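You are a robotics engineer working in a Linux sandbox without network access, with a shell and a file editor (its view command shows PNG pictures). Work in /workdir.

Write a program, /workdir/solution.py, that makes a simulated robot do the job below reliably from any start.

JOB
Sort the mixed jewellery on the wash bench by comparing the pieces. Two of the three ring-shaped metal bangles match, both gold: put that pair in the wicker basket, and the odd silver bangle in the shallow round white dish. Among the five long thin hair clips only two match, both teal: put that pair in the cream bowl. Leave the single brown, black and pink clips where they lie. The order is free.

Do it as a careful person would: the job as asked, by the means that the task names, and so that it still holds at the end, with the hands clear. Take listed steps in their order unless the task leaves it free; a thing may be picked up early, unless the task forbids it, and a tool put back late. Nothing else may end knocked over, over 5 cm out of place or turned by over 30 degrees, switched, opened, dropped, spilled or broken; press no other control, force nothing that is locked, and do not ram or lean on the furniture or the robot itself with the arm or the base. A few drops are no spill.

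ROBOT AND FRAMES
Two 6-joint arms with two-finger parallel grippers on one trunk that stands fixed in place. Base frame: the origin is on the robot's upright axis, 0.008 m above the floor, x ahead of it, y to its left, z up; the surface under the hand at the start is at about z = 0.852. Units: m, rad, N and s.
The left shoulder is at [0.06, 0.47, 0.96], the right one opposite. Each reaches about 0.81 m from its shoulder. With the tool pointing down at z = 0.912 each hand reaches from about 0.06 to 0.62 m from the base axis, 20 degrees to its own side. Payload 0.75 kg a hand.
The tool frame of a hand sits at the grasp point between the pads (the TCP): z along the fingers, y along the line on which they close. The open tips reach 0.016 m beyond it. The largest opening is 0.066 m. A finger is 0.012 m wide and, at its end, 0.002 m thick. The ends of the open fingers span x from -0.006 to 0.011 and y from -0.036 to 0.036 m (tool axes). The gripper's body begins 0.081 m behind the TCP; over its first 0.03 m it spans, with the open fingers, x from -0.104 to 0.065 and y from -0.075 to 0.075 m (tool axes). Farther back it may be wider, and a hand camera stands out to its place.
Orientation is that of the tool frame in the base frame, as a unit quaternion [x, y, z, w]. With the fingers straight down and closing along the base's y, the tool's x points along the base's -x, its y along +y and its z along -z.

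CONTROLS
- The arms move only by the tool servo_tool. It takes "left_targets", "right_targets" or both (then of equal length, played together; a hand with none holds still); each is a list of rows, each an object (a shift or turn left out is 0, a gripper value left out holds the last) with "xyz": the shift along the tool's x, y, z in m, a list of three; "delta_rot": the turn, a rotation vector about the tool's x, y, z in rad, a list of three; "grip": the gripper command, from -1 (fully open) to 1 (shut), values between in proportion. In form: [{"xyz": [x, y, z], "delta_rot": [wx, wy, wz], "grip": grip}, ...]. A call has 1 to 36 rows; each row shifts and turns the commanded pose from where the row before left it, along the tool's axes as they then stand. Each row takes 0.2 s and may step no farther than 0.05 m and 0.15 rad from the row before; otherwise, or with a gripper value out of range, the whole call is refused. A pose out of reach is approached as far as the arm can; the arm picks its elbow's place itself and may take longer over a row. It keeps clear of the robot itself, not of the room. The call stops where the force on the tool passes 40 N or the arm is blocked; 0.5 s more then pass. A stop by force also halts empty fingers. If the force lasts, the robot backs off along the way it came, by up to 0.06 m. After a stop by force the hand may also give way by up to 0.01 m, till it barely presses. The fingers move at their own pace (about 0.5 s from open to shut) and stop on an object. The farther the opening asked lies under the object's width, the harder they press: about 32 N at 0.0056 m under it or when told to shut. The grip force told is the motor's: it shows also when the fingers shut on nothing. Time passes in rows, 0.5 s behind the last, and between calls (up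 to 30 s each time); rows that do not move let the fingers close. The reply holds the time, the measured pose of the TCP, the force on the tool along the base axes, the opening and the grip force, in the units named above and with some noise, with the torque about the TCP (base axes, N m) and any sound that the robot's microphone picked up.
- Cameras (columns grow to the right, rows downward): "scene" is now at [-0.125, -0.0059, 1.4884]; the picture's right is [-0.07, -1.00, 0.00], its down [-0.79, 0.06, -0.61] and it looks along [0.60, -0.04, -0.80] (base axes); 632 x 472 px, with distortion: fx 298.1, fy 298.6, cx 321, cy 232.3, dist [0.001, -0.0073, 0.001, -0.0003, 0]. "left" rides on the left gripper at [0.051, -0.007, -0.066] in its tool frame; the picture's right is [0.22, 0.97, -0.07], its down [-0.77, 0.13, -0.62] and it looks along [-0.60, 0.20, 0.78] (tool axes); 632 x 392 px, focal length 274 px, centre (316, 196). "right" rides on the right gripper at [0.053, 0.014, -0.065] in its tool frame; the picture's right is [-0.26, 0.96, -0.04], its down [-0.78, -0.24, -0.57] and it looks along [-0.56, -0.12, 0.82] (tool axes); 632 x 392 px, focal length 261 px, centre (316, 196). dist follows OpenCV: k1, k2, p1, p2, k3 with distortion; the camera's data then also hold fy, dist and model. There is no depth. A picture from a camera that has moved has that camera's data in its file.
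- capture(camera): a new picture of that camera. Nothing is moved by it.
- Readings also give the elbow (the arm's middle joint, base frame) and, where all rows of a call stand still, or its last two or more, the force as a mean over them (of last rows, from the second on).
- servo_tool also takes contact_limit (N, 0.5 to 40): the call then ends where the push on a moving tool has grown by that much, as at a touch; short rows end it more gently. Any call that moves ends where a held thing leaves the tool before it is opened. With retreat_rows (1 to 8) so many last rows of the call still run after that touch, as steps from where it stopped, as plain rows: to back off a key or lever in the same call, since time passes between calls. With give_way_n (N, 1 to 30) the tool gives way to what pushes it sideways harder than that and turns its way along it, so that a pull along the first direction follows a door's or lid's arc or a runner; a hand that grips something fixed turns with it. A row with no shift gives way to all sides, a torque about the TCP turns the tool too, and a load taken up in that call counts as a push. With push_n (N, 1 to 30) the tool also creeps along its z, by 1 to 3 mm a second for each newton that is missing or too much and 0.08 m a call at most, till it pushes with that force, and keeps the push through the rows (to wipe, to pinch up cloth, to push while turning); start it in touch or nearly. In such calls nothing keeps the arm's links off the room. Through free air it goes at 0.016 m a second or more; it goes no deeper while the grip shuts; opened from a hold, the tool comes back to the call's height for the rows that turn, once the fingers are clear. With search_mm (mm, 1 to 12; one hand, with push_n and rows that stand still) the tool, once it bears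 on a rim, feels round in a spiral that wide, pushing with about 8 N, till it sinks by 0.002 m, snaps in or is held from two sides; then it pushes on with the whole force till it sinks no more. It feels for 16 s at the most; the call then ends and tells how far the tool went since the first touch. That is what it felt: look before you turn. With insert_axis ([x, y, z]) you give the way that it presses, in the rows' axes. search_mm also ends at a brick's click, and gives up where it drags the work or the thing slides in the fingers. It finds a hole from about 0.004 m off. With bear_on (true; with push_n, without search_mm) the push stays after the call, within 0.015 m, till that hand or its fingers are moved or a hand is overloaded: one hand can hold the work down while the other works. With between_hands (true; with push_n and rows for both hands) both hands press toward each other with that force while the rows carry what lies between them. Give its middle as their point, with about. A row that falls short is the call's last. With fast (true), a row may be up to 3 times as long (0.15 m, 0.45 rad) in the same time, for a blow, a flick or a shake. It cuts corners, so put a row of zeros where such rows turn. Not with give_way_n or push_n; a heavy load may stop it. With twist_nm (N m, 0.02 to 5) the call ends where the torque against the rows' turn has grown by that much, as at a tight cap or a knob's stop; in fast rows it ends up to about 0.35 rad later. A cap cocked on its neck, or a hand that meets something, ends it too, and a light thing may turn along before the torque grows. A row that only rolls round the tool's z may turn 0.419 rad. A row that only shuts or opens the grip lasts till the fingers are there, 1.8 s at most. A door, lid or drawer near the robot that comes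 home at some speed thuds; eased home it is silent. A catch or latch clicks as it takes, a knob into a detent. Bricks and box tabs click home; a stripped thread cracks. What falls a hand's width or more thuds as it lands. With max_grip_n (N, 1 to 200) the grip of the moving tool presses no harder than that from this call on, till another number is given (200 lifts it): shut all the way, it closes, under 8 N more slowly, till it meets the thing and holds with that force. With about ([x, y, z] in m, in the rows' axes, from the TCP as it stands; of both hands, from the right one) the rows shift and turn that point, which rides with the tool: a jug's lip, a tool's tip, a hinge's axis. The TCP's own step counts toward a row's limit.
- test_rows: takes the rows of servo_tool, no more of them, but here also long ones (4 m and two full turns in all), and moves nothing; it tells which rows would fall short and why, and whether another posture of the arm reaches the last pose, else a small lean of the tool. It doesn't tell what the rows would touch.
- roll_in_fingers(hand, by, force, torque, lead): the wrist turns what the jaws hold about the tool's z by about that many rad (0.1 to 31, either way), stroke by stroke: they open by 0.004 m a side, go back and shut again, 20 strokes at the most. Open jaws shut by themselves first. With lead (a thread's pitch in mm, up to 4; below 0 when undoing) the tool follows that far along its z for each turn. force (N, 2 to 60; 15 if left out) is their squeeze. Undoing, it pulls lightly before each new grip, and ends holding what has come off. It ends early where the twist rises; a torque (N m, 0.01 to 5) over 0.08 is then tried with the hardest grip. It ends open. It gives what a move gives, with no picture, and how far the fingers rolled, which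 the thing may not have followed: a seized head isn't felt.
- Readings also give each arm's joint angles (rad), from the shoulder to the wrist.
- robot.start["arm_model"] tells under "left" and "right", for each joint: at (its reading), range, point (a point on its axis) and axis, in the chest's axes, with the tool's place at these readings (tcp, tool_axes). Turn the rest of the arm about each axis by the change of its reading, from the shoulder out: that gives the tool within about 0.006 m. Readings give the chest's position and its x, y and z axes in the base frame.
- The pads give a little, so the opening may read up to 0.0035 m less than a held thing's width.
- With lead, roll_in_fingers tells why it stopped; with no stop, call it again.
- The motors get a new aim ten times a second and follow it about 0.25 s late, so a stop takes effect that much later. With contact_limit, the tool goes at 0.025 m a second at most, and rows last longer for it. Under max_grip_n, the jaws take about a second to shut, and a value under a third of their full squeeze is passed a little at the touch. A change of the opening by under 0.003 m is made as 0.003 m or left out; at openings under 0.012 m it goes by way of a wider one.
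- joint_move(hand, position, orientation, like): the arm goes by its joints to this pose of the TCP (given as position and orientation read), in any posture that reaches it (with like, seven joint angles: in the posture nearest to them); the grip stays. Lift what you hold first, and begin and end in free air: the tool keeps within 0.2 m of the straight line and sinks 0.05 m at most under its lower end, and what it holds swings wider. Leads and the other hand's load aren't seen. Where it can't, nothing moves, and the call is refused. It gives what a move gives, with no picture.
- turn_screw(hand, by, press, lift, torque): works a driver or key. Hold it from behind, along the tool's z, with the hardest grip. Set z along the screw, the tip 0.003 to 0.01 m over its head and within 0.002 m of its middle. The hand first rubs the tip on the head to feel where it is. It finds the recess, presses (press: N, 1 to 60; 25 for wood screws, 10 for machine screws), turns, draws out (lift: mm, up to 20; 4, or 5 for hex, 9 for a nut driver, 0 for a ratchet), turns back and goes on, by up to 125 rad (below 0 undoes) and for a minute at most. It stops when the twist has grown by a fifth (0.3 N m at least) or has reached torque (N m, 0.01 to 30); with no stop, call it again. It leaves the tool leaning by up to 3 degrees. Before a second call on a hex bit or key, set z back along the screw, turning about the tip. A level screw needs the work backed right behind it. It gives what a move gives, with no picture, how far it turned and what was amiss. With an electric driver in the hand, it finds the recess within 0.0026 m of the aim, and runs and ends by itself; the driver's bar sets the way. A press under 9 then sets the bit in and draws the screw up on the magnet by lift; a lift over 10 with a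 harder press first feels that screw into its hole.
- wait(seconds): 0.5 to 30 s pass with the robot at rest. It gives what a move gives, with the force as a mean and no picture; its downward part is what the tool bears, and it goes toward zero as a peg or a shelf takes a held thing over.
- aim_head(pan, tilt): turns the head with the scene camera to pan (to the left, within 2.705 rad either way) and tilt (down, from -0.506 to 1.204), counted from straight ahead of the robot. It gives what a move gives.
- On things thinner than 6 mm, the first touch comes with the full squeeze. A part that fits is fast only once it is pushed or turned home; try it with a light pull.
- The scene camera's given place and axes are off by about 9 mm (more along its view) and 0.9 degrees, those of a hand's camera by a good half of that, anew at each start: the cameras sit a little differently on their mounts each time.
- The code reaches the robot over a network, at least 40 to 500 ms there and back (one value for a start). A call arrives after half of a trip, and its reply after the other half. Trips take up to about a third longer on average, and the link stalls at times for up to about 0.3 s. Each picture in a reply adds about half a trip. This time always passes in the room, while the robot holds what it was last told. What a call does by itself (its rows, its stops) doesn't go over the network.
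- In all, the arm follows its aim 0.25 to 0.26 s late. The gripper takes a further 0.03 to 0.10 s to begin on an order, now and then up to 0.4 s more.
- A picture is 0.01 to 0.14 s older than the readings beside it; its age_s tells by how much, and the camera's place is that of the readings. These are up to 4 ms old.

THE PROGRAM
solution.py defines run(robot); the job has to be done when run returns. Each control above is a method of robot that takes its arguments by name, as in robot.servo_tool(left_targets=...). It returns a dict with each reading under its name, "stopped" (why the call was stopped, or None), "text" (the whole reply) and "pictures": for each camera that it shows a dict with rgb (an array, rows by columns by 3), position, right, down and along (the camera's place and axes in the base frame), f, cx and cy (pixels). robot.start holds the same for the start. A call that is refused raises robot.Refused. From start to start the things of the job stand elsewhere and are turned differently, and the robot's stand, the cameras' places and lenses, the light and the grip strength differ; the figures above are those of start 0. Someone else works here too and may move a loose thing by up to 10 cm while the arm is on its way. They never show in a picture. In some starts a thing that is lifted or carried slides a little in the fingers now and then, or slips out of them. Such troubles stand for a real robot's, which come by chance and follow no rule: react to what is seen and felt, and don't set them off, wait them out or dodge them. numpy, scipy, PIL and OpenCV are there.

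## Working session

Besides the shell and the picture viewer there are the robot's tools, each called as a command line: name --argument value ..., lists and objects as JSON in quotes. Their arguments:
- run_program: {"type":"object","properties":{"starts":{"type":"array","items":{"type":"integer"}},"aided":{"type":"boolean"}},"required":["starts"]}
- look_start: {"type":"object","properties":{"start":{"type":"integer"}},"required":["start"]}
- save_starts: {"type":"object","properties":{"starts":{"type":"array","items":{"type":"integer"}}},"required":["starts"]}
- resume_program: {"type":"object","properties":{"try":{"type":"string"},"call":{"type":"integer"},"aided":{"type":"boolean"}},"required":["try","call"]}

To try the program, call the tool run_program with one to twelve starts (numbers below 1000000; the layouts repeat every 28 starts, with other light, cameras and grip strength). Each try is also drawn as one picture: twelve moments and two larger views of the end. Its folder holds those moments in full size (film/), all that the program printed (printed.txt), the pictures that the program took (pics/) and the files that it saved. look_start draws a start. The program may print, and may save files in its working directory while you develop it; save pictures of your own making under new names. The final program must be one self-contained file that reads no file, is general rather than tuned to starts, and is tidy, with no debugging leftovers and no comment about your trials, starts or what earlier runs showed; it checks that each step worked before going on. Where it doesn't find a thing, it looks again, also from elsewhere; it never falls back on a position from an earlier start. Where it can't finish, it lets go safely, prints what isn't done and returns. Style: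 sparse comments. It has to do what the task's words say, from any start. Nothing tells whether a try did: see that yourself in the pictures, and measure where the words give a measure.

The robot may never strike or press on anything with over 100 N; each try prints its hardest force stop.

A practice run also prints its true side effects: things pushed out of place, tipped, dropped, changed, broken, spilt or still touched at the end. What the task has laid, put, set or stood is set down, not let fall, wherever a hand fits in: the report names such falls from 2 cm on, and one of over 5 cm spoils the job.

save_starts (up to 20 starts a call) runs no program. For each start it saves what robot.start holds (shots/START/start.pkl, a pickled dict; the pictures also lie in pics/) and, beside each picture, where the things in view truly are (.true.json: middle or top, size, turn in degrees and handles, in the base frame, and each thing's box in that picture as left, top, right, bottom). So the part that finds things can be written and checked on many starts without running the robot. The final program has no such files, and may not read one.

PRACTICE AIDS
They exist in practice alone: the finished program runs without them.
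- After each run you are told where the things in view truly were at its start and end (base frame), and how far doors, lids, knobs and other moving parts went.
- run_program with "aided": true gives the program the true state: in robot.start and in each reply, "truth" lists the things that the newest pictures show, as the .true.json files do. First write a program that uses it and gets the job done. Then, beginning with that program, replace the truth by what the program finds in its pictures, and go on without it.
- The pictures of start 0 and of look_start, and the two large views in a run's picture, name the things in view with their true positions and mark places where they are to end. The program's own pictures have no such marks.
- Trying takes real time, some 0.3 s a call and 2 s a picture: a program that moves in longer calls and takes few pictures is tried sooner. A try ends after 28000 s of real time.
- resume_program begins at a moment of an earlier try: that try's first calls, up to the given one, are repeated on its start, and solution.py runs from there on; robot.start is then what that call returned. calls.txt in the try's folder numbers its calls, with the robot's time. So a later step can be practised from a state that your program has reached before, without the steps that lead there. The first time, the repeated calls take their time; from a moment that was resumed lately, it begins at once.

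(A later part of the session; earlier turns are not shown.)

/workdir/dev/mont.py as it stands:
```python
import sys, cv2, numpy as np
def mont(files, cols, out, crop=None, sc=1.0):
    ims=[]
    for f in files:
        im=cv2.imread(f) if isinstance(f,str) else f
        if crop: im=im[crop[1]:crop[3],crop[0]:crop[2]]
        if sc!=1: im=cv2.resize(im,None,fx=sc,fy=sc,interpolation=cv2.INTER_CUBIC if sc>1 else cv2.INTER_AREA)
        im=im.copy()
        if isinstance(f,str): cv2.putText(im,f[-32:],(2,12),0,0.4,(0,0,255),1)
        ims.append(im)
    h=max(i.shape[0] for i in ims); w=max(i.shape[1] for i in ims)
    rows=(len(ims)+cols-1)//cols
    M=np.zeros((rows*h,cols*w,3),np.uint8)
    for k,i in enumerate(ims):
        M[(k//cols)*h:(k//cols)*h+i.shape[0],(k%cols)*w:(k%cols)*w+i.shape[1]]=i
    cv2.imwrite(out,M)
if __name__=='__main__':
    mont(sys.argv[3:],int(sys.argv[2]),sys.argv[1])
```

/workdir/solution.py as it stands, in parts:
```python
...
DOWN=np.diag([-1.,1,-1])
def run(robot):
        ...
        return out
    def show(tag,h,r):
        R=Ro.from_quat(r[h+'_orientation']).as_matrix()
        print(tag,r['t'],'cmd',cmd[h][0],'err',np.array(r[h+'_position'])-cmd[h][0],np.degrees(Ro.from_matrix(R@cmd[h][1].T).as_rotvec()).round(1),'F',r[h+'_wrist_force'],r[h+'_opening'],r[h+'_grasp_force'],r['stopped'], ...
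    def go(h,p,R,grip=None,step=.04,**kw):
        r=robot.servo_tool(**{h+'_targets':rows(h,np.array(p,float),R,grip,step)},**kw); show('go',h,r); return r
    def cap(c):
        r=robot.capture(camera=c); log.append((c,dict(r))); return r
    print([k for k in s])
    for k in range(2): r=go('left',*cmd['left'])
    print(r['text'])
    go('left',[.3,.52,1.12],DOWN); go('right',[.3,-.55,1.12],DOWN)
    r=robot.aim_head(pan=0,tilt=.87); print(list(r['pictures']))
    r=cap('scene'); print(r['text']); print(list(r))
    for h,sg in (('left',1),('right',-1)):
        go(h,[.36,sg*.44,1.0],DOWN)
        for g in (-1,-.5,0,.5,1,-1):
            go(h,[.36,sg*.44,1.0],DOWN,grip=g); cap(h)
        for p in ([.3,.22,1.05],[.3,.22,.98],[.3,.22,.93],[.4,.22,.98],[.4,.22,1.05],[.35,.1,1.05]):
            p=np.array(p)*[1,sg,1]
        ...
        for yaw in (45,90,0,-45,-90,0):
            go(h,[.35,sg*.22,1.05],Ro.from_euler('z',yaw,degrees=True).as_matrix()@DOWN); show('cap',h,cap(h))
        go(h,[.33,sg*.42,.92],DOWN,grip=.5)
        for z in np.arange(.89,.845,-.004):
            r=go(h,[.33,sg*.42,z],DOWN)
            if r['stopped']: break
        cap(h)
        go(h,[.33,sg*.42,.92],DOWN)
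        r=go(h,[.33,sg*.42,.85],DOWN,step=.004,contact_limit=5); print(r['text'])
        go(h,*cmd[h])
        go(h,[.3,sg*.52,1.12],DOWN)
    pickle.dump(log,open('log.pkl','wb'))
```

run_program --starts '[0]' --aided true

```text
start 0: the program crashed; ended at 17 s after 21 calls; force stops 0; side effects: none; picture: runs/003_start0/film.png
truly, at the start (base frame, m): bangle middle [0.42, 0.227, 0.858], turned -9.0 degrees; guest basket top [0.344, 0.047, 0.858], turned -176.0 degrees; bangle middle [0.292, 0.182, 0.858], turned -50.0 degrees; hair clip middle [0.316, -0.321, 0.854], turned -97.0 degrees; salts bowl top [0.332, -0.147, 0.857], turned 28.0 degrees; hair clip middle [0.388, -0.324, 0.854], turned -82.0 degrees; bangle middle [0.479, -0.177, 0.858], turned 92.0 degrees; spare soap dish top [0.528, -0.011, 0.857], turned -82.0 degrees; hair clip middle [0.241, -0.313, 0.854], turned 177.0 degrees; hair clip middle [0.483, 0.365, 0.854], turned -79.0 degrees; hair clip middle [0.247, -0.218, 0.854], turned 112.0 degrees; guest basket middle [0.344, 0.047, 0.877], turned -176.0 degrees; hair clip jaw middle [0.317, -0.318, 0.861], turned to -0.0 degrees (shut 0.0, open 19.0); hair clip jaw middle [0.388, -0.321, 0.861], turned to -0.0 degrees (shut 0.0, open 19.0); salts bowl middle [0.332, -0.147, 0.879], turned 28.0 degrees; hair clip jaw middle [0.248, -0.221, 0.861], turned to -0.0 degrees (shut 0.0, open 19.0)
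truly, at the end (base frame, m): bangle middle [0.42, 0.227, 0.858], turned -9.0 degrees; guest basket top [0.344, 0.047, 0.858], turned -176.0 degrees; bangle middle [0.292, 0.182, 0.858], turned -50.0 degrees; hair clip middle [0.316, -0.321, 0.854], turned -97.0 degrees; salts bowl top [0.332, -0.147, 0.857], turned 28.0 degrees; hair clip middle [0.388, -0.324, 0.854], turned -82.0 degrees; bangle middle [0.479, -0.177, 0.858], turned 92.0 degrees; spare soap dish top [0.528, -0.011, 0.857], turned -82.0 degrees; hair clip middle [0.241, -0.313, 0.854], turned 177.0 degrees; hair clip middle [0.483, 0.365, 0.854], turned -79.0 degrees; hair clip middle [0.247, -0.218, 0.854], turned 112.0 degrees; guest basket middle [0.344, 0.047, 0.877], turned -176.0 degrees; hand lotion pump middle [0.545, -0.53, 1.019], slid to -0.0 (shut 0.0, open 0.013); hair clip jaw middle [0.483, 0.368, 0.861], turned to -0.0 degrees (shut 0.0, open 19.0); water jug middle [0.561, 0.154, 0.915], turned -133.0 degrees; hand lotion bottle middle [0.545, -0.522, 0.923], turned -3.0 degrees
truly, parts that move: hair clip jaw turns from 0 (shut) to 19 (open) degrees: -0 at the start, -0 to -0 on the way, -0 at the end; hair clip jaw turns from 0 (shut) to 19 (open) degrees: -0 at the start, -0 to -0 on the way, -0 at the end; hair clip jaw turns from 0 (shut) to 19 (open) degrees: -0 at the start, -0 to -0 on the way, -0 at the end; hair clip jaw turns from 0 (shut) to 19 (open) degrees: -0 at the start, -0 to -0 on the way, -0 at the end; hand lotion pump slides from 0 (shut) to 13 (open) mm: -0 at the start, -0 to -0 on the way, -0 at the end; monday lid turns from 0 (shut) to 120 (open) degrees: -0 at the start, -0 to -0 on the way, -0 at the end; tuesday lid turns from 0 (shut) to 120 (open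) degrees: -0 at the start, -0 to -0 on the way, -0 at the end; wednesday lid turns from 0 (shut) to 120 (open) degrees: -0 at the start, -0 to -0 on the way, -0 at the end
]
left_mean force: [-8.13, 14.45, -11.28]
left_wrist_torque: [-0.35, -0.26, 0.03]
left_opening: 0.066
left_grasp_force: 0.0
left_joint angles: [1.066, 0.417, 0.0, 0.885, 0.002, 1.857, 1.066]
left_elbow: [0.145, 0.3161, 1.2101]
right_position: [0.3285, -0.2581, 1.0917]
right_orientation: [-0.001, 1.0, -0.005, -0.006]
right_wrist_force: [-4.7, -3.8, -6.6]
right_mean force: [-5.29, -4.03, -5.9]
right_wrist_torque: [0.19, -0.31, -0.03]
right_opening: 0.066
right_grasp_force: 0.1
right_joint angles: [0.667, -0.044, 0.0, 1.517, 0.002, 1.684, 0.665]
right_elbow: [0.0971, -0.441, 1.2622]
left joints allow a turn about the tool's z of: [4.014, -1.92]
chest position: [0.0001, 0.0001, 0.9599]
chest axes: [[1.0, 0.0, 0.0], [0.0, 1.0, 0.0], [0.0, 0.0, 1.0]]
head pan, tilt: [-0.072, 0.92]
go 4.4 cmd [0.3  0.52 1.12] err [-0.003   0.0019 -0.0041] [-0.8  0.1 -0.1] F [-9.5, -1.7, -10.9] 0.066 0.0 None []
go 6.6 cmd [ 0.3  -0.55  1.12] err [-0.001  0.003 -0.004] [0.6 0.2 0. ] F [-6.8, 3.4, -10.9] 0.066 0.1 None []
[]
taken
['stopped', 'text', 'taken', 'truth', 'pictures']
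go 9.1 cmd [0.36 0.44 1.  ] err [-0.0023 -0.0006  0.0056] [-1.  -0.3  0.1] F [1.2, 0.9, 7.1] 0.066 0.0 None []
go 9.9 cmd [0.36 0.44 1.  ] err [-0.0021 -0.0012  0.0042] [-1.  -0.3  0. ] F [0.4, 0.7, 8.2] 0.066 0.1 None []
go 10.9 cmd [0.36 0.44 1.  ] err [-0.0022 -0.0016  0.0028] [-0.9 -0.5  0. ] F [2.7, 0.7, 6.6] 0.0502 0.0 None []
go 11.9 cmd [0.36 0.44 1.  ] err [-0.002  -0.0016  0.0019] [-1.  -0.2  0. ] F [-5.5, 1.0, 0.5] 0.033 0.1 None []
go 12.9 cmd [0.36 0.44 1.  ] err [-0.002  -0.0016  0.0019] [-0.9 -0.2  0. ] F [0.7, 1.3, 3.7] 0.0172 0.0 None []
go 13.9 cmd [0.36 0.44 1.  ] err [-0.002  -0.0016  0.0019] [-0.9 -0.2  0. ] F [0.1, -0.4, 3.5] 0.0 24.6 None []
go 15.2 cmd [0.36 0.44 1.  ] err [-0.002  -0.0016  0.0019] [-0.9 -0.2  0. ] F [-0.5, -0.8, 3.1] 0.066 0.0 None []
go 17.0 cmd [0.3  0.22 1.05] err [-0.0016  0.004   0.0029] [-0.6 -0.2  0.1] F [-8.6, 10.0, -8.3] 0.066 0.1 None []
Traceback (most recent call last):
  File "solution.py", line 40, in run
    go(h,p,DOWN); show('cap',h,cap(h))
                  ~~~~^^^^^^^^^^^^^^^^
  File "solution.py", line 21, in show
    R=Ro.from_quat(r[h+'_orientation']).as_matrix()
                   ~^^^^^^^^^^^^^^^^^^
KeyError: 'left_orientation'
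```

```bash
cd /workdir; head -30 runs/003_start0/printed.txt; ls runs/003_start0 runs/003_start0/pics | head -40; python3 - <<'E'
s=open('solution.py').read()
s=s.replace("show('cap',h,cap(h))","go(h,*cmd[h]); cap(h)")
s=s.replace("show('go',h,r); return r","show('go',h,r); last[0]=r; return r").replace("log=[]","log=[]; last=[s]").replace("log.append((c,dict(r)))","log.append((c,dict(r),dict(last[0])))")
s=s.replace("    print(r['text'])\n    go('left',[.3,.52","    go('left',[.3,.52").replace("contact_limit=5); print(r['text'])","contact_limit=5); print(r['text'][:200])")
open('solution.py','w').write(s)
E
```

```text
['stopped', 'text', 't', 'left_position', 'left_orientation', 'left_wrist_force', 'left_wrist_torque', 'left_opening', 'left_grasp_force', 'left_joint angles', 'left_elbow', 'right_position', 'right_orientation', 'right_wrist_force', 'right_wrist_torque', 'right_opening', 'right_grasp_force', 'right_joint angles', 'right_elbow', 'chest position', 'chest axes', 'head pan, tilt', 'truth', 'pictures', 'arm_model']
go 0.7 cmd [0.2829 0.0651 1.0898] err [-0.0003  0.0005  0.    ] [ 0.2  0.1 -0. ] F [-8.8, 14.2, -10.3] 0.066 0.0 None []
go 1.5 cmd [0.2829 0.0651 1.0898] err [-0.0003  0.0005  0.    ] [ 0.2  0.1 -0. ] F [-8.3, 14.0, -12.3] 0.066 0.0 None []
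t: 1.5
left_position: [0.2826, 0.0656, 1.0898]
left_orientation: [0.0, 1.0, 0.008, -0.005]
left_wrist_force: [-8.3, 14.0, -12.3]
left_mean force: [-8.13, 14.45, -11.28]
left_wrist_torque: [-0.35, -0.26, 0.03]
left_opening: 0.066
left_grasp_force: 0.0
left_joint angles: [1.066, 0.417, 0.0, 0.885, 0.002, 1.857, 1.066]
left_elbow: [0.145, 0.3161, 1.2101]
right_position: [0.3285, -0.2581, 1.0917]
right_orientation: [-0.001, 1.0, -0.005, -0.006]
right_wrist_force: [-4.7, -3.8, -6.6]
right_mean force: [-5.29, -4.03, -5.9]
right_wrist_torque: [0.19, -0.31, -0.03]
right_opening: 0.066
right_grasp_force: 0.1
right_joint angles: [0.667, -0.044, 0.0, 1.517, 0.002, 1.684, 0.665]
right_elbow: [0.0971, -0.441, 1.2622]
left joints allow a turn about the tool's z of: [4.014, -1.92]
chest position: [0.0001, 0.0001, 0.9599]
chest axes: [[1.0, 0.0, 0.0], [0.0, 1.0, 0.0], [0.0, 0.0, 1.0]]
head pan, tilt: [-0.072, 0.92]
go 4.4 cmd [0.3  0.52 1.12] err [-0.003   0.0019 -0.0041] [-0.8  0.1 -0.1] F [-9.5, -1.7, -10.9] 0.066 0.0 None []
go 6.6 cmd [ 0.3  -0.55  1.12] err [-0.001  0.003 -0.004] [0.6 0.2 0. ] F [-6.8, 3.4, -10.9] 0.066 0.1 None []
[]
taken
runs/003_start0:
calls.txt
film
film.png
pics
printed.txt
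solution.py

runs/003_start0/pics:
000_left.json
000_left.png
000_right.json
000_right.png
000_scene.json
000_scene.png
007_scene.json
007_scene.png
010_left.json
010_left.png
012_left.json
012_left.png
014_left.json
014_left.png
017_left.json
017_left.png
019_left.json
019_left.png
021_left.json
021_left.png
023_left.json
023_left.png
```

run_program --starts '[0]' --aided true

```text
start 0: the program ran to its end; ended at 111 s after 135 calls; force stops 2, the hardest at 52 N; side effects: none; picture: runs/004_start0/film.png
truly, at the start (base frame, m): bangle middle [0.42, 0.227, 0.858], turned -9.0 degrees; guest basket top [0.344, 0.047, 0.858], turned -176.0 degrees; bangle middle [0.292, 0.182, 0.858], turned -50.0 degrees; hair clip middle [0.316, -0.321, 0.854], turned -97.0 degrees; salts bowl top [0.332, -0.147, 0.857], turned 28.0 degrees; hair clip middle [0.388, -0.324, 0.854], turned -82.0 degrees; bangle middle [0.479, -0.177, 0.858], turned 92.0 degrees; spare soap dish top [0.528, -0.011, 0.857], turned -82.0 degrees; hair clip middle [0.241, -0.313, 0.854], turned 177.0 degrees; hair clip middle [0.483, 0.365, 0.854], turned -79.0 degrees; hair clip middle [0.247, -0.218, 0.854], turned 112.0 degrees; guest basket middle [0.344, 0.047, 0.877], turned -176.0 degrees; hair clip jaw middle [0.317, -0.318, 0.861], turned to -0.0 degrees (shut 0.0, open 19.0); hair clip jaw middle [0.388, -0.321, 0.861], turned to -0.0 degrees (shut 0.0, open 19.0); salts bowl middle [0.332, -0.147, 0.879], turned 28.0 degrees; hair clip jaw middle [0.248, -0.221, 0.861], turned to -0.0 degrees (shut 0.0, open 19.0)
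truly, at the end (base frame, m): bangle middle [0.42, 0.227, 0.858], turned -9.0 degrees; guest basket top [0.344, 0.047, 0.858], turned -176.0 degrees; bangle middle [0.292, 0.182, 0.858], turned -50.0 degrees; hair clip middle [0.287, -0.398, 0.854], turned -98.0 degrees; salts bowl top [0.332, -0.147, 0.857], turned 28.0 degrees; hair clip middle [0.388, -0.324, 0.854], turned -82.0 degrees; bangle middle [0.479, -0.177, 0.858], turned 92.0 degrees; spare soap dish top [0.528, -0.011, 0.857], turned -82.0 degrees; hair clip middle [0.241, -0.313, 0.854], turned 177.0 degrees; hair clip middle [0.483, 0.365, 0.854], turned -79.0 degrees; hair clip middle [0.247, -0.218, 0.854], turned 112.0 degrees; hand lotion pump middle [0.545, -0.53, 1.019], slid to -0.0 (shut 0.0, open 0.013); hair clip jaw middle [0.287, -0.396, 0.861], turned to -0.0 degrees (shut 0.0, open 19.0); hand lotion bottle middle [0.545, -0.522, 0.923], turned -3.0 degrees; pot lid middle [0.499, -0.369, 0.896], turned -93.0 degrees; electric toothbrush head middle [0.655, -0.498, 1.045], turned -93.0 degrees
truly, parts that move: hair clip jaw turns from 0 (shut) to 19 (open) degrees: -0 at the start, -0 to -0 on the way, -0 at the end; hair clip jaw turns from 0 (shut) to 19 (open) degrees: -0 at the start, -0 to -0 on the way, -0 at the end; hair clip jaw turns from 0 (shut) to 19 (open) degrees: -0 at the start, -0 to -0 on the way, -0 at the end; hair clip jaw turns from 0 (shut) to 19 (open) degrees: -0 at the start, -0 to -0 on the way, -0 at the end; hand lotion pump slides from 0 (shut) to 13 (open) mm: -0 at the start, -0 to -0 on the way, -0 at the end; monday lid turns from 0 (shut) to 120 (open) degrees: -0 at the start, -0 to -0 on the way, -0 at the end; tuesday lid turns from 0 (shut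) to 120 (open) degrees: -0 at the start, -0 to -0 on the way, -0 at the end; wednesday lid turns from 0 (shut) to 120 (open) degrees: -0 at the start, -0 to -0 on the way, -0 at the end
3.7 cmd [ 0.35 -0.22  1.05] err [ 0.0013  0.0029 -0.0117] [-1.1  1.2 -0.2] F [2.1, 1.1, -5.3] 0.0657 0.1 None []
go 96.7 cmd [ 0.35 -0.22  1.05] err [ 0.0016  0.003  -0.0118] [-0.9  1.1 -0.6] F [5.2, 4.6, -3.1] 0.0657 0.1 None []
go 97.5 cmd [ 0.35 -0.22  1.05] err [ 0.0016  0.003  -0.0118] [-0.9  1.1 -0.5] F [5.1, 4.6, -3.0] 0.0657 0.0 None []
go 99.3 cmd [ 0.33 -0.42  0.92] err [ 0.0012  0.0033 -0.0032] [ 0.   1.  -0.1] F [13.1, 2.7, 0.0] 0.0172 0.0 None []
go 100.1 cmd [ 0.33 -0.42  0.89] err [0.0023 0.0017 0.0038] [ 0.3 -0.5 -0.2] F [1.7, 1.0, 7.0] 0.0172 0.1 None []
go 100.8 cmd [ 0.33  -0.42   0.886] err [0.0026 0.0016 0.0028] [ 0.3 -0.6 -0.2] F [1.5, -0.5, 8.3] 0.0172 0.0 None []
go 101.6 cmd [ 0.33  -0.42   0.882] err [0.0017 0.0016 0.0026] [ 0.3 -0.5 -0.2] F [0.9, 0.2, 7.0] 0.0172 0.1 None []
go 102.3 cmd [ 0.33  -0.42   0.878] err [0.002  0.0019 0.0022] [ 0.3 -0.5 -0.2] F [1.8, -0.6, 7.2] 0.0172 0.1 None []
go 103.0 cmd [ 0.33  -0.42   0.874] err [0.0024 0.0017 0.0025] [ 0.3 -0.5 -0.2] F [1.5, -0.9, 8.0] 0.0172 0.2 None []
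go 103.8 cmd [ 0.33 -0.42  0.87] err [0.0026 0.0015 0.002 ] [ 0.3 -0.6 -0.2] F [2.2, -0.5, 7.3] 0.0172 0.0 None []
go 104.5 cmd [ 0.33  -0.42   0.866] err [0.0022 0.0018 0.0028] [ 0.3 -0.5 -0.2] F [1.4, -1.4, 11.0] 0.0168 0.1 None []
go 105.3 cmd [ 0.33  -0.42   0.862] err [0.0026 0.0019 0.0065] [ 0.3 -0.7 -0.3] F [-1.8, -1.5, 28.9] 0.0165 0.1 None []
go 106.3 cmd [ 0.33  -0.42   0.858] err [0.0023 0.0017 0.0108] [ 0.3 -0.7 -0.2] F [0.3, -2.3, 6.8] 0.0168 0.0 stopped in row 1 (right hand): the force on the tool passed its limit at 45 N (the readings are from after the stop); the commanded pose is now the measured one []
go 107.4 cmd [ 0.33 -0.42  0.92] err [-0.0015  0.0006  0.0007] [ 0.   0.5 -0.3] F [1.2, 0.9, -9.3] 0.0172 0.1 None []
go 108.5 cmd [ 0.33 -0.42  0.85] err [0.001 0.001 0.072] [ 0.1 -0.3 -0.3] F [2.5, -0.5, -1.1] 0.0172 0.0 stopped in row 3 (right hand): the force on the tool changed by as much as was asked; the commanded pose now lies on the row's line, as far along as the tool got []
t: 108.5
left_position: [0.2967, 0.523, 1.1949]
left_orientation: [0.001, 1.0, -0.012, 0.01]
left_wrist_force: [-2.4, -0.6, -4.8]
left_wrist_torque: [0.17, -0.29, 0.12]
left_opening: 0.0168
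left_grasp
go 109.3 cmd [ 0.33 -0.42  0.85] err [0.0012 0.0015 0.072 ] [ 0.3 -0.3 -0.3] F [4.3, 2.2, 2.0] 0.0172 0.0 None []
go 111.4 cmd [ 0.3  -0.52  1.12] err [-0.0043  0.0011  0.0703] [ 0.6 -0.9 -0.3] F [-9.7, 3.2, -11.5] 0.0172 0.0 None []
```

```bash
cd /workdir; tail -n +16 runs/004_start0/printed.txt | cut -c1-190 | head -48
```

```text
go 17.0 cmd [0.3  0.22 1.05] err [-0.0018  0.004   0.003 ] [-0.6 -0.2  0.1] F [-8.5, 9.9, -8.3] 0.066 0.1 None []
go 17.8 cmd [0.3  0.22 1.05] err [-0.0022  0.0023  0.0034] [-0.5 -0.2  0. ] F [-8.5, 9.7, -8.4] 0.066 0.0 None []
go 18.8 cmd [0.3  0.22 0.98] err [ 0.0004 -0.0006  0.0083] [-0.8 -0.5  0. ] F [2.0, -1.9, 6.9] 0.066 0.1 None []
go 19.6 cmd [0.3  0.22 0.98] err [ 0.0002 -0.0007  0.0066] [-0.8 -0.5  0. ] F [1.0, -1.4, 6.9] 0.066 0.1 None []
go 20.6 cmd [0.3  0.22 0.93] err [ 0.0007 -0.0013  0.0072] [-0.8 -0.5  0. ] F [1.0, -1.9, 6.0] 0.066 0.1 None []
go 21.3 cmd [0.3  0.22 0.93] err [ 0.0011 -0.0014  0.0057] [-0.8 -0.5  0. ] F [2.3, -2.0, 6.5] 0.066 0.0 None []
go 22.6 cmd [0.4  0.22 0.98] err [-0.0051  0.      0.001 ] [-0.5 -0.2  0. ] F [-13.6, 9.3, -5.7] 0.066 0.0 None []
go 23.3 cmd [0.4  0.22 0.98] err [-0.0038 -0.0001  0.0016] [-0.5 -0.2  0. ] F [-13.7, 9.0, -5.7] 0.066 0.0 None []
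go 24.3 cmd [0.4  0.22 1.05] err [-0.0017  0.0005 -0.0092] [0.3 0.9 0.1] F [-5.1, 2.9, -8.9] 0.066 0.2 None []
go 25.1 cmd [0.4  0.22 1.05] err [-0.0021  0.0008 -0.008 ] [0.5 1.  0.1] F [-4.9, 2.6, -8.5] 0.066 0.1 None []
go 26.5 cmd [0.35 0.1  1.05] err [-0.0018  0.0029  0.0052] [-0.3 -0.1 -0.1] F [-12.8, 16.7, -9.6] 0.066 0.1 None []
go 27.2 cmd [0.35 0.1  1.05] err [-0.0019  0.0021  0.0052] [-0.3 -0.1 -0.1] F [-12.8, 17.7, -10.3] 0.066 0.1 None []
go 29.1 cmd [0.35 0.22 1.05] err [ 0.0001 -0.0039 -0.0041] [ 0.2  0.7 -0.5] F [12.7, -11.9, 6.5] 0.066 0.1 None []
go 29.8 cmd [0.35 0.22 1.05] err [-0.0001 -0.0035 -0.0042] [ 0.3  0.9 -0.3] F [13.3, -12.2, 6.2] 0.066 0.0 None []
go 31.6 cmd [0.35 0.22 1.05] err [ 0.0012 -0.0016 -0.0048] [ 0.2  0.7 -0.3] F [9.8, -7.7, 3.2] 0.066 0.1 None []
go 32.4 cmd [0.35 0.22 1.05] err [ 0.0012 -0.0016 -0.0048] [ 0.2  0.7 -0.2] F [8.6, -6.3, 1.2] 0.066 0.1 None []
go 35.4 cmd [0.35 0.22 1.05] err [ 0.0016 -0.0017 -0.005 ] [0.1 0.6 0.5] F [9.4, -8.0, 2.8] 0.066 0.1 None []
go 36.2 cmd [0.35 0.22 1.05] err [ 0.0016 -0.0017 -0.005 ] [0.1 0.5 0.2] F [9.7, -7.4, 3.4] 0.066 0.0 None []
go 38.0 cmd [0.35 0.22 1.05] err [ 0.0016 -0.0015 -0.005 ] [0.1 0.6 0.4] F [12.8, -10.6, 4.9] 0.066 0.2 None []
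go 38.8 cmd [0.35 0.22 1.05] err [ 0.0016 -0.0015 -0.005 ] [0.1 0.6 0.4] F [9.7, -8.0, 2.1] 0.066 0.1 None []
go 40.6 cmd [0.35 0.22 1.05] err [ 0.0008 -0.0015 -0.005 ] [0.2 0.8 0.2] F [9.0, -7.6, 1.6] 0.066 0.1 None []
go 41.3 cmd [0.35 0.22 1.05] err [ 0.0008 -0.0015 -0.005 ] [0.1 0.7 0.1] F [8.0, -7.4, 1.5] 0.066 0.1 None []
go 44.4 cmd [0.35 0.22 1.05] err [ 0.0013 -0.0011 -0.0054] [ 0.1  0.7 -0.6] F [13.3, -11.7, 5.3] 0.066 0.0 None []
go 45.1 cmd [0.35 0.22 1.05] err [ 0.0013 -0.0012 -0.0054] [ 0.1  0.7 -0.3] F [9.0, -8.8, 3.9] 0.066 0.1 None []
go 46.9 cmd [0.33 0.42 0.92] err [ 0.0009 -0.0057 -0.004 ] [-0.8  0.9 -0.2] F [12.5, -2.8, 0.4] 0.0168 0.0 None []
go 47.7 cmd [0.33 0.42 0.89] err [ 0.0031 -0.0047  0.0042] [-1.  -0.5 -0.2] F [2.3, -1.8, 6.8] 0.0168 0.1 None []
go 48.4 cmd [0.33  0.42  0.886] err [ 0.0024 -0.0039  0.0034] [-1.  -0.5 -0.3] F [2.4, -1.8, 6.8] 0.0168 0.1 None []
go 49.2 cmd [0.33  0.42  0.882] err [ 0.0025 -0.0041  0.0031] [-1.  -0.6 -0.2] F [3.7, -2.7, 6.9] 0.0168 0.0 None []
go 49.9 cmd [0.33  0.42  0.878] err [ 0.0023 -0.004   0.0031] [-1.  -0.6 -0.2] F [1.9, -0.7, 7.4] 0.0168 0.0 None []
go 50.7 cmd [0.33  0.42  0.874] err [ 0.0023 -0.004   0.0033] [-1.  -0.6 -0.2] F [2.9, -1.3, 7.0] 0.0168 0.1 None []
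go 51.4 cmd [0.33 0.42 0.87] err [ 0.0023 -0.004   0.0034] [-1.  -0.5 -0.2] F [2.3, -0.8, 6.2] 0.0168 0.0 None []
go 52.2 cmd [0.33  0.42  0.866] err [ 0.0022 -0.0036  0.0037] [-1.  -0.6 -0.2] F [1.9, -1.1, 7.0] 0.0168 0.1 None []
go 52.9 cmd [0.33  0.42  0.862] err [ 0.0024 -0.0038  0.0064] [-1.  -0.7 -0.2] F [0.5, -0.7, 18.9] 0.0168 0.7 None []
go 53.7 cmd [0.33  0.42  0.858] err [ 0.0027 -0.0038  0.0103] [-1.1 -0.8 -0.2] F [-2.1, 0.1, 33.1] 0.0172 1.6 None []
go 54.6 cmd [0.33  0.42  0.854] err [ 0.0023 -0.0038  0.0145] [-1.  -0.9  0. ] F [-1.0, 1.2, 3.7] 0.0168 0.1 stopped in row 1 (left hand): the force on the tool passed its limit at 52 N (the
go 55.6 cmd [0.33 0.42 0.92] err [-0.0006 -0.0036  0.0057] [-0.9  0.  -0.5] F [-1.2, -0.7, -8.9] 0.0168 0.0 None []
go 56.8 cmd [0.33 0.42 0.85] err [ 0.002  -0.0035  0.0763] [-0.9 -0.7 -0.3] F [4.2, -0.1, -1.4] 0.0168 0.1 stopped in row 3 (left hand): the force on the tool changed by as much as was asked
t: 56.8
left_position: [0.332, 0.4165, 0.9263]
left_orientation: [0.003, 1.0, -0.008, 0.006]
left_wrist_force: [4.2, -0.1, -1.4]
left_wrist_torque: [-0.16, -0.41, -0.01]
left_opening: 0.0168
left_gras
go 57.6 cmd [0.33 0.42 0.85] err [ 0.0021 -0.0034  0.0763] [-1.1 -0.7 -0.6] F [4.4, -2.1, 2.0] 0.0168 0.1 None []
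go 59.7 cmd [0.3  0.52 1.12] err [-0.0032  0.0024  0.0732] [-1.3 -1.  -0.1] F [-8.1, -2.9, -12.7] 0.0168 0.0 None []
go 61.3 cmd [ 0.36 -0.44  1.  ] err [-0.0016 -0.0004  0.0024] [ 0.6 -0.6 -0.2] F [1.0, -0.6, 6.6] 0.066 0.1 None []
go 62.0 cmd [ 0.36 -0.44  1.  ] err [-0.0013  0.0011  0.0011] [ 0.5 -0.6 -0.1] F [1.1, -0.8, 6.7] 0.066 0.0 None []
```

```bash
cd /workdir; ls runs/004_start0 runs/004_start0/pics | grep -v json | tr '\n' ' '; python3 - <<'E'
import sys,glob; sys.path.insert(0,'dev')
from mont import *
f=sorted(glob.glob('runs/004_start0/pics/*left.png'))
mont([f[i] for i in (1,3,4,5,7,8,9,10,14)],3,'dev/m0.png')
mont(sorted(glob.glob('runs/004_start0/pics/*scene.png'))[1:2],1,'dev/m1.png',sc=3,crop=(100,80,540,340))
E
```

```text
runs/004_start0: calls.txt film film.png log.pkl pics printed.txt solution.py  runs/004_start0/pics: 000_left.png 000_right.png 000_scene.png 007_scene.png 010_left.png 012_left.png 014_left.png 017_left.png 019_left.png 021_left.png 024_left.png 028_left.png 031_left.png 034_left.png 038_left.png 041_left.png 045_left.png 048_left.png 052_left.png 055_left.png 059_left.png 062_left.png 076_left.png 084_right.png 087_right.png 089_right.png 091_right.png 093_right.png 095_right.png 099_right.png 102_right.png 105_right.png 109_right.png 112_right.png 115_right.png 119_right.png 122_right.png 126_right.png 129_right.png 133_right.png 136_right.png 149_right.png 
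```

View /workdir/dev/m0.png

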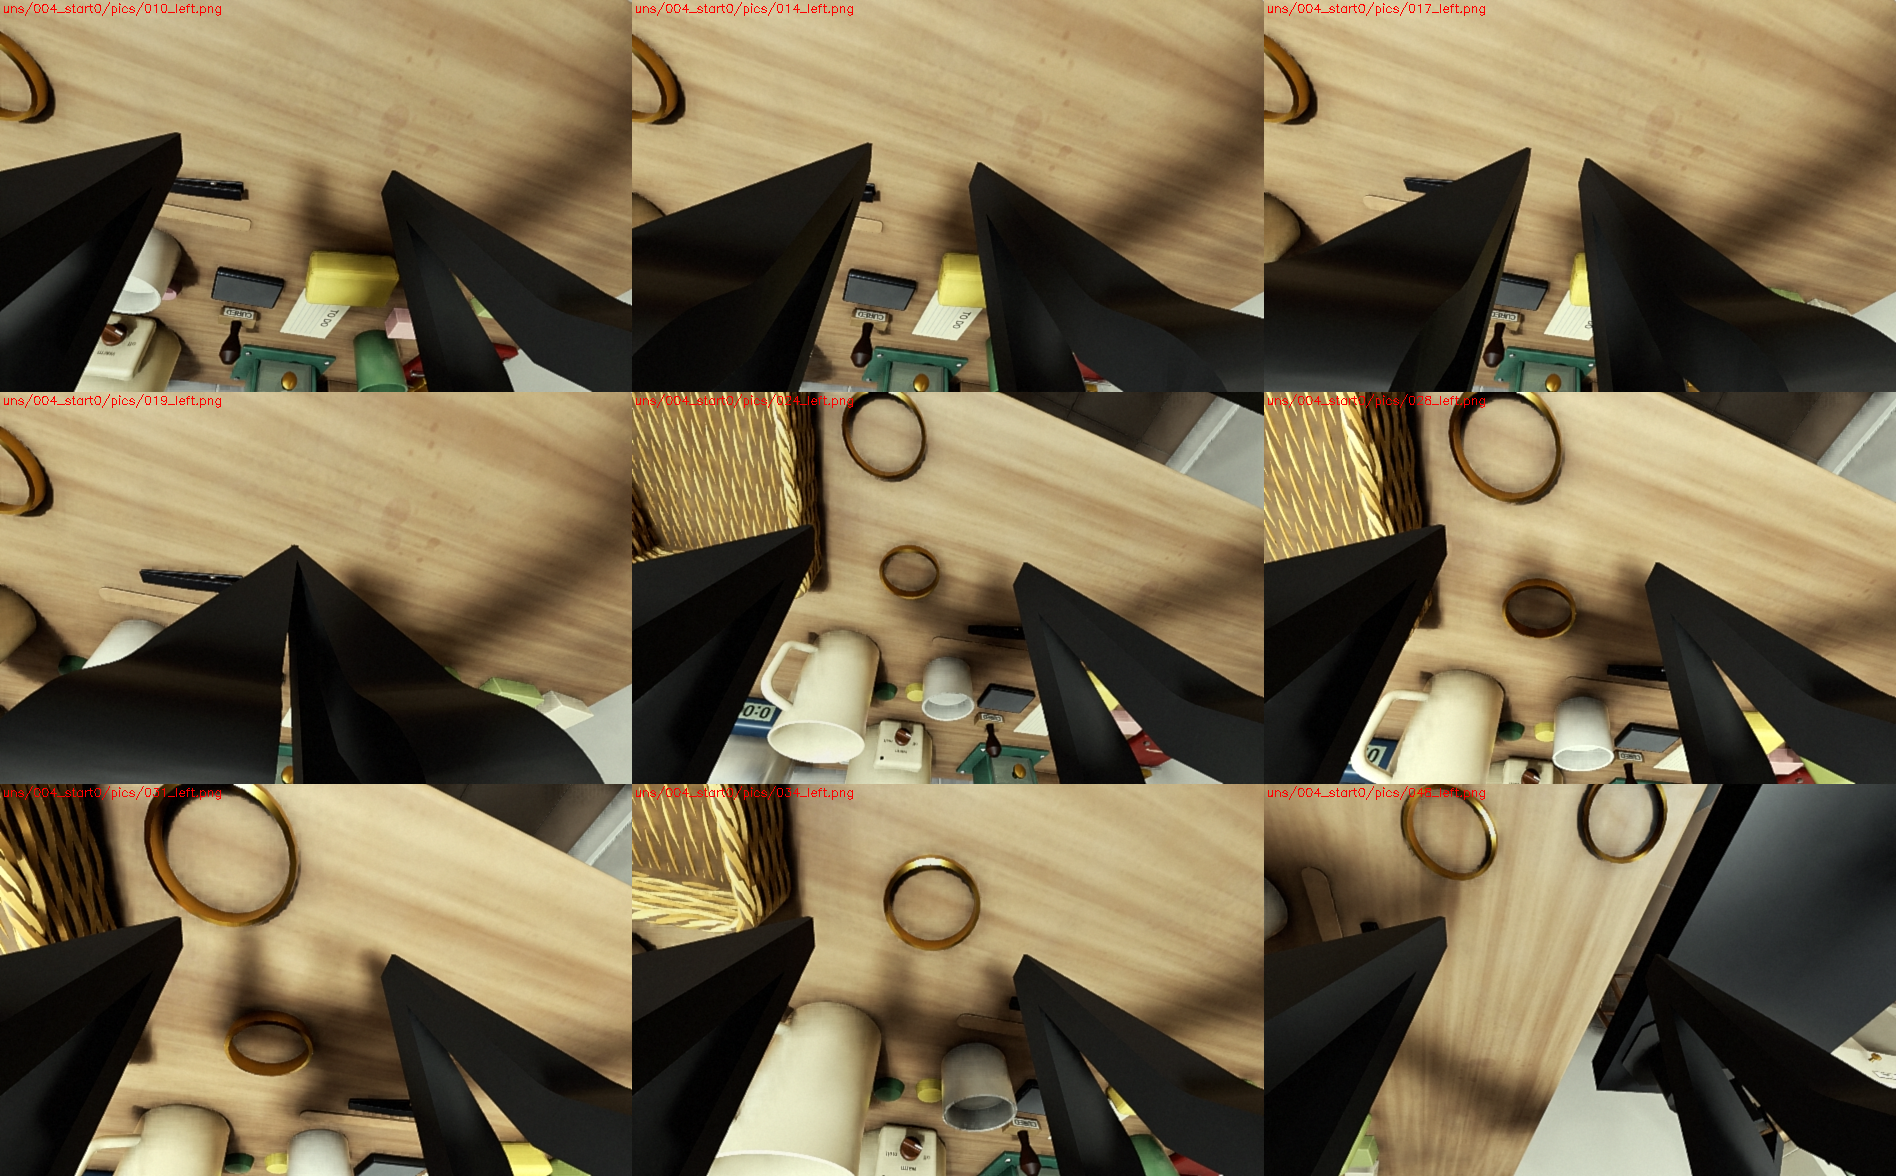

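View /workdir/dev/m1.png

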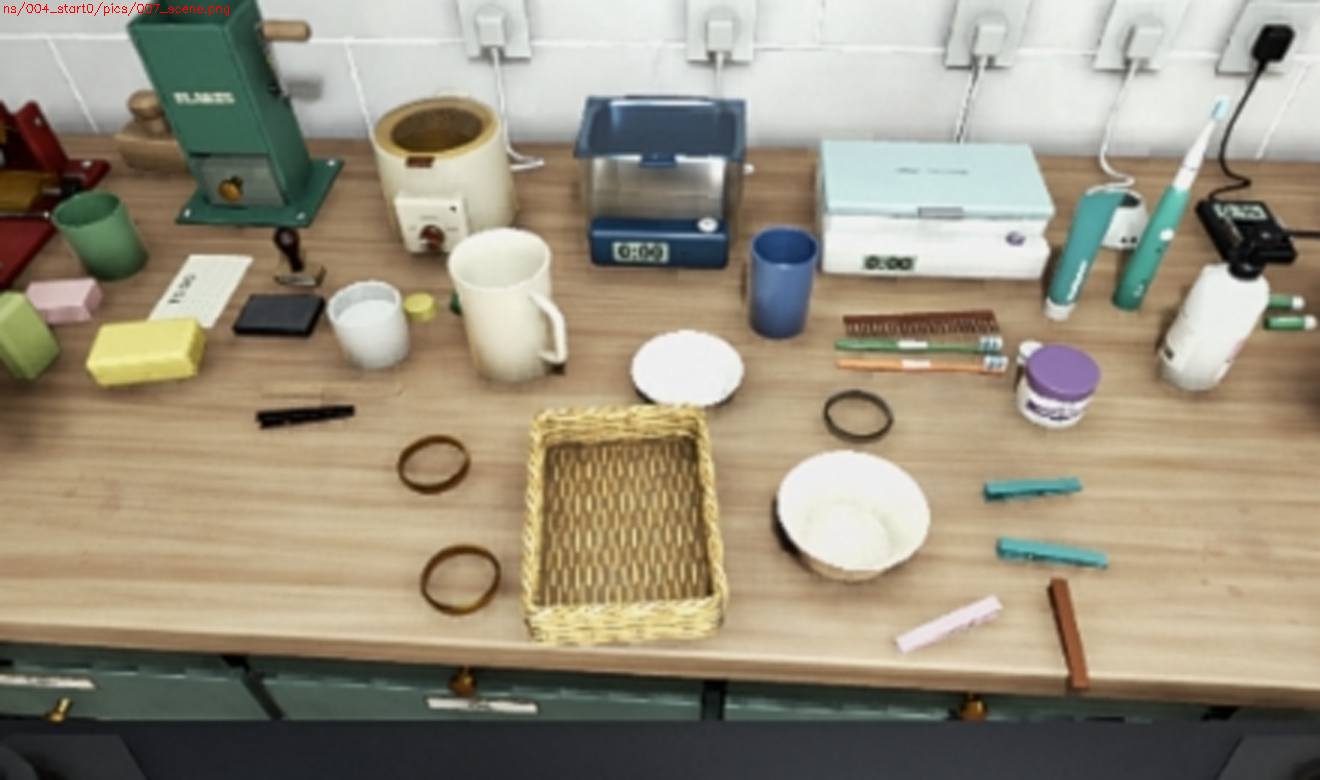

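```bash
cd /workdir; cat > dev/ov.py <<'E'
import sys,pickle,cv2,numpy as np; sys.path.insert(0,'dev')
from mont import *
def proj(c,P):
    P=np.asarray(P,float)-c['position']; z=P@c['along']
    return np.stack([c['cx']+c['f']*(P@c['right'])/z,c['cy']+c.get('fy',c['f'])*(P@c['down'])/z],-1),z
def draw(im,c,P,col,sc=1):
    uv,z=proj(c,P)
    if (z>0.01).all(): cv2.polylines(im,[np.round((uv*sc)*16).astype(np.int32)],True,col,1,cv2.LINE_AA,4)
def circ(c,r,z): a=np.linspace(0,2*np.pi,48,endpoint=False); return np.c_[c[0]+r*np.cos(a),c[1]+r*np.sin(a),np.full(48,z)]
def rect(c,s,yaw,z):
    y=np.radians(yaw); u=np.array([np.cos(y),np.sin(y)]); v=np.array([-u[1],u[0]])
    return np.array([[*(np.array(c[:2])+a*u*s[0]/2+b*v*s[1]/2),z] for a,b in((1,1),(1,-1),(-1,-1),(-1,1))])
def overlay(c,T):
    im=c['rgb'][...,::-1].copy()
    for t in T:
        if 'centre' not in t or 'size' not in t: continue
        z0,z1=t['foot_top_z']
        if t['name']=='bangle':
            for z in (z0,z1): draw(im,c,circ(t['centre'],.035,z),(0,255,0))
        elif t['name']=='salts bowl': draw(im,c,circ(t['centre'],t['size'][0]/2,z1),(0,255,0))
        else: draw(im,c,rect(t['centre'],t['size'],t['yaw'],z1),(255,0,0))
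    return im
if __name__=='__main__':
    log=pickle.load(open('runs/004_start0/log.pkl','rb'))
    print(len(log))
    ims=[overlay(r['pictures'][c],r['truth']) for c,r,s in log]
    mont([ims[i] for i in (9,11,13,16,26,27,29,31,37)],3,'dev/m0.png')
E
python3 dev/ov.py
```

```text
39
```

View /workdir/dev/m0.png

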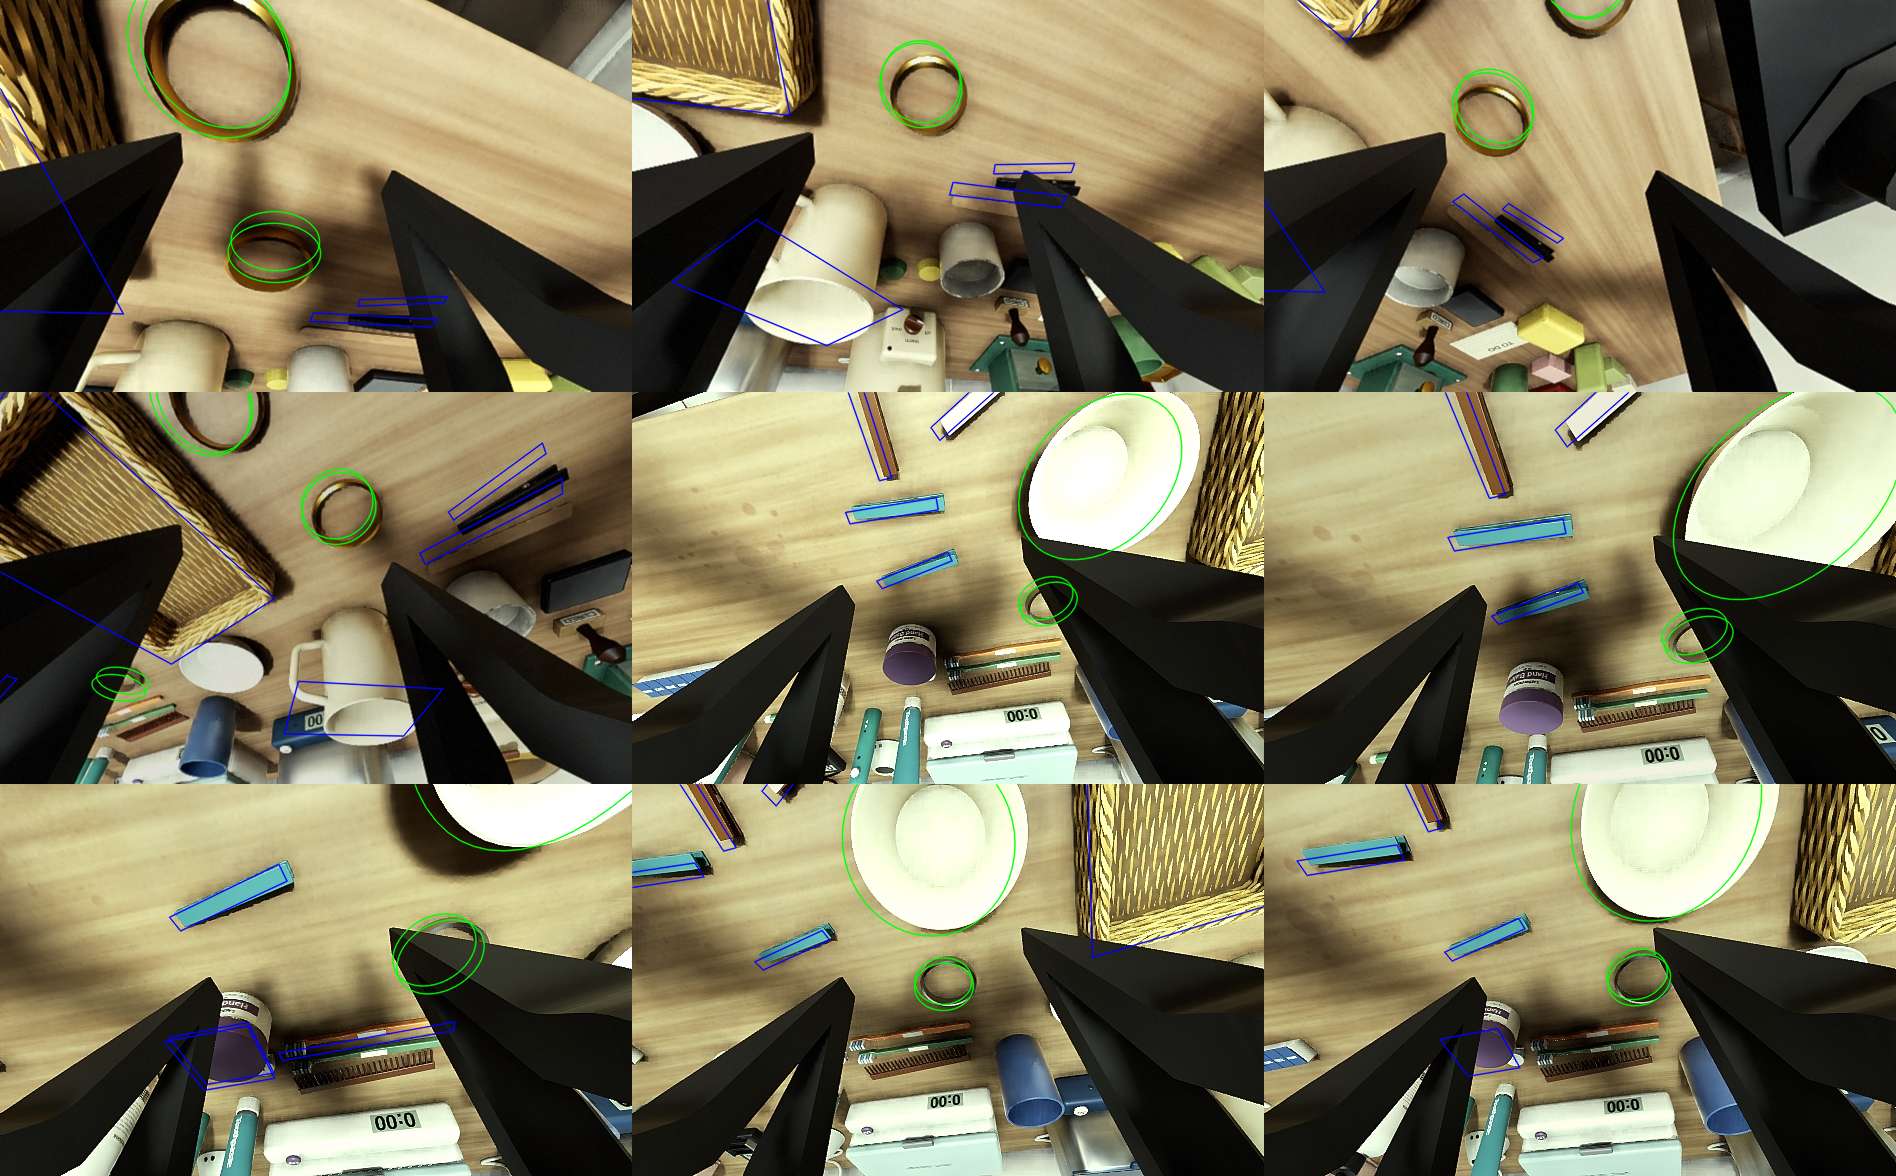

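```bash
cd /workdir; cp solution.py dev/exp1.py; python3 - <<'E'
s=open('dev/exp1.py').read()
i=s.index("    print([k for k in s])")
s=s[:i].replace("show('go',h,r); ","")+'''
    Rz=lambda a: Ro.from_euler('z',a,degrees=True).as_matrix()
    Rx=lambda a: Ro.from_euler('x',a,degrees=True).as_matrix()
    go('left',[.3,.16,1.1],Rz(-90)@DOWN)
    go('left',[.3,.12,1.12],Rx(-65)@Rz(-90)@DOWN)
    go('right',[.3,-.08,1.05],DOWN)
    for yaw,g in ((0,-1),(45,-1),(90,-1),(90,1),(90,.5),(-45,.5),(-90,.5),(-90,-1)):
        go('right',[.3,-.08,1.05],Rz(yaw)@DOWN,grip=g); go('right',*cmd['right']); cap('left'); cap('scene')
    pickle.dump(log,open('log.pkl','wb'))
'''
open('solution.py','w').write(s)
E
```

```text
(no output)
```

run_program --starts '[28]' --aided true

```text
start 28: the program ran to its end; ended at 28 s after 35 calls; force stops 0; side effects: none; picture: runs/005_start28/film.png
truly, at the start (base frame, m): bangle middle [0.42, 0.227, 0.858], turned -9.0 degrees; guest basket top [0.344, 0.047, 0.858], turned -176.0 degrees; bangle middle [0.292, 0.182, 0.858], turned -50.0 degrees; hair clip middle [0.316, -0.321, 0.854], turned -97.0 degrees; salts bowl top [0.332, -0.147, 0.857], turned 28.0 degrees; hair clip middle [0.388, -0.324, 0.854], turned -82.0 degrees; bangle middle [0.479, -0.177, 0.858], turned 92.0 degrees; spare soap dish top [0.528, -0.011, 0.857], turned -82.0 degrees; hair clip middle [0.241, -0.313, 0.854], turned 177.0 degrees; hair clip middle [0.483, 0.365, 0.854], turned -79.0 degrees; hair clip middle [0.247, -0.218, 0.854], turned 112.0 degrees; guest basket middle [0.344, 0.047, 0.877], turned -176.0 degrees; hair clip jaw middle [0.317, -0.318, 0.861], turned to -0.0 degrees (shut 0.0, open 19.0); hair clip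 jaw middle [0.388, -0.321, 0.861], turned to -0.0 degrees (shut 0.0, open 19.0); salts bowl middle [0.332, -0.147, 0.879], turned 28.0 degrees; hair clip jaw middle [0.248, -0.221, 0.861], turned to -0.0 degrees (shut 0.0, open 19.0)
truly, at the end (base frame, m): bangle middle [0.42, 0.227, 0.858], turned -9.0 degrees; guest basket top [0.344, 0.047, 0.858], turned -176.0 degrees; bangle middle [0.292, 0.182, 0.858], turned -50.0 degrees; hair clip middle [0.316, -0.321, 0.854], turned -97.0 degrees; salts bowl top [0.332, -0.147, 0.857], turned 28.0 degrees; hair clip middle [0.388, -0.324, 0.854], turned -82.0 degrees; bangle middle [0.479, -0.177, 0.858], turned 92.0 degrees; spare soap dish top [0.528, -0.011, 0.857], turned -82.0 degrees; hair clip middle [0.241, -0.313, 0.854], turned 177.0 degrees; hair clip middle [0.483, 0.365, 0.854], turned -79.0 degrees; hair clip middle [0.247, -0.218, 0.854], turned 112.0 degrees; salts bowl middle [0.332, -0.147, 0.879], turned 28.0 degrees; guest basket middle [0.344, 0.047, 0.877], turned -176.0 degrees; hair clip jaw middle [0.248, -0.221, 0.861], turned to -0.0 degrees (shut 0.0, open 19.0); hair clip jaw middle [0.317, -0.318, 0.861], turned to -0.0 degrees (shut 0.0, open 19.0); hair clip jaw middle [0.244, -0.313, 0.861], turned to -0.0 degrees (shut 0.0, open 19.0)
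truly, parts that move: hair clip jaw turns from 0 (shut) to 19 (open) degrees: -0 at the start, -0 to -0 on the way, -0 at the end; hair clip jaw turns from 0 (shut) to 19 (open) degrees: -0 at the start, -0 to -0 on the way, -0 at the end; hair clip jaw turns from 0 (shut) to 19 (open) degrees: -0 at the start, -0 to -0 on the way, -0 at the end; hair clip jaw turns from 0 (shut) to 19 (open) degrees: -0 at the start, -0 to -0 on the way, -0 at the end
```

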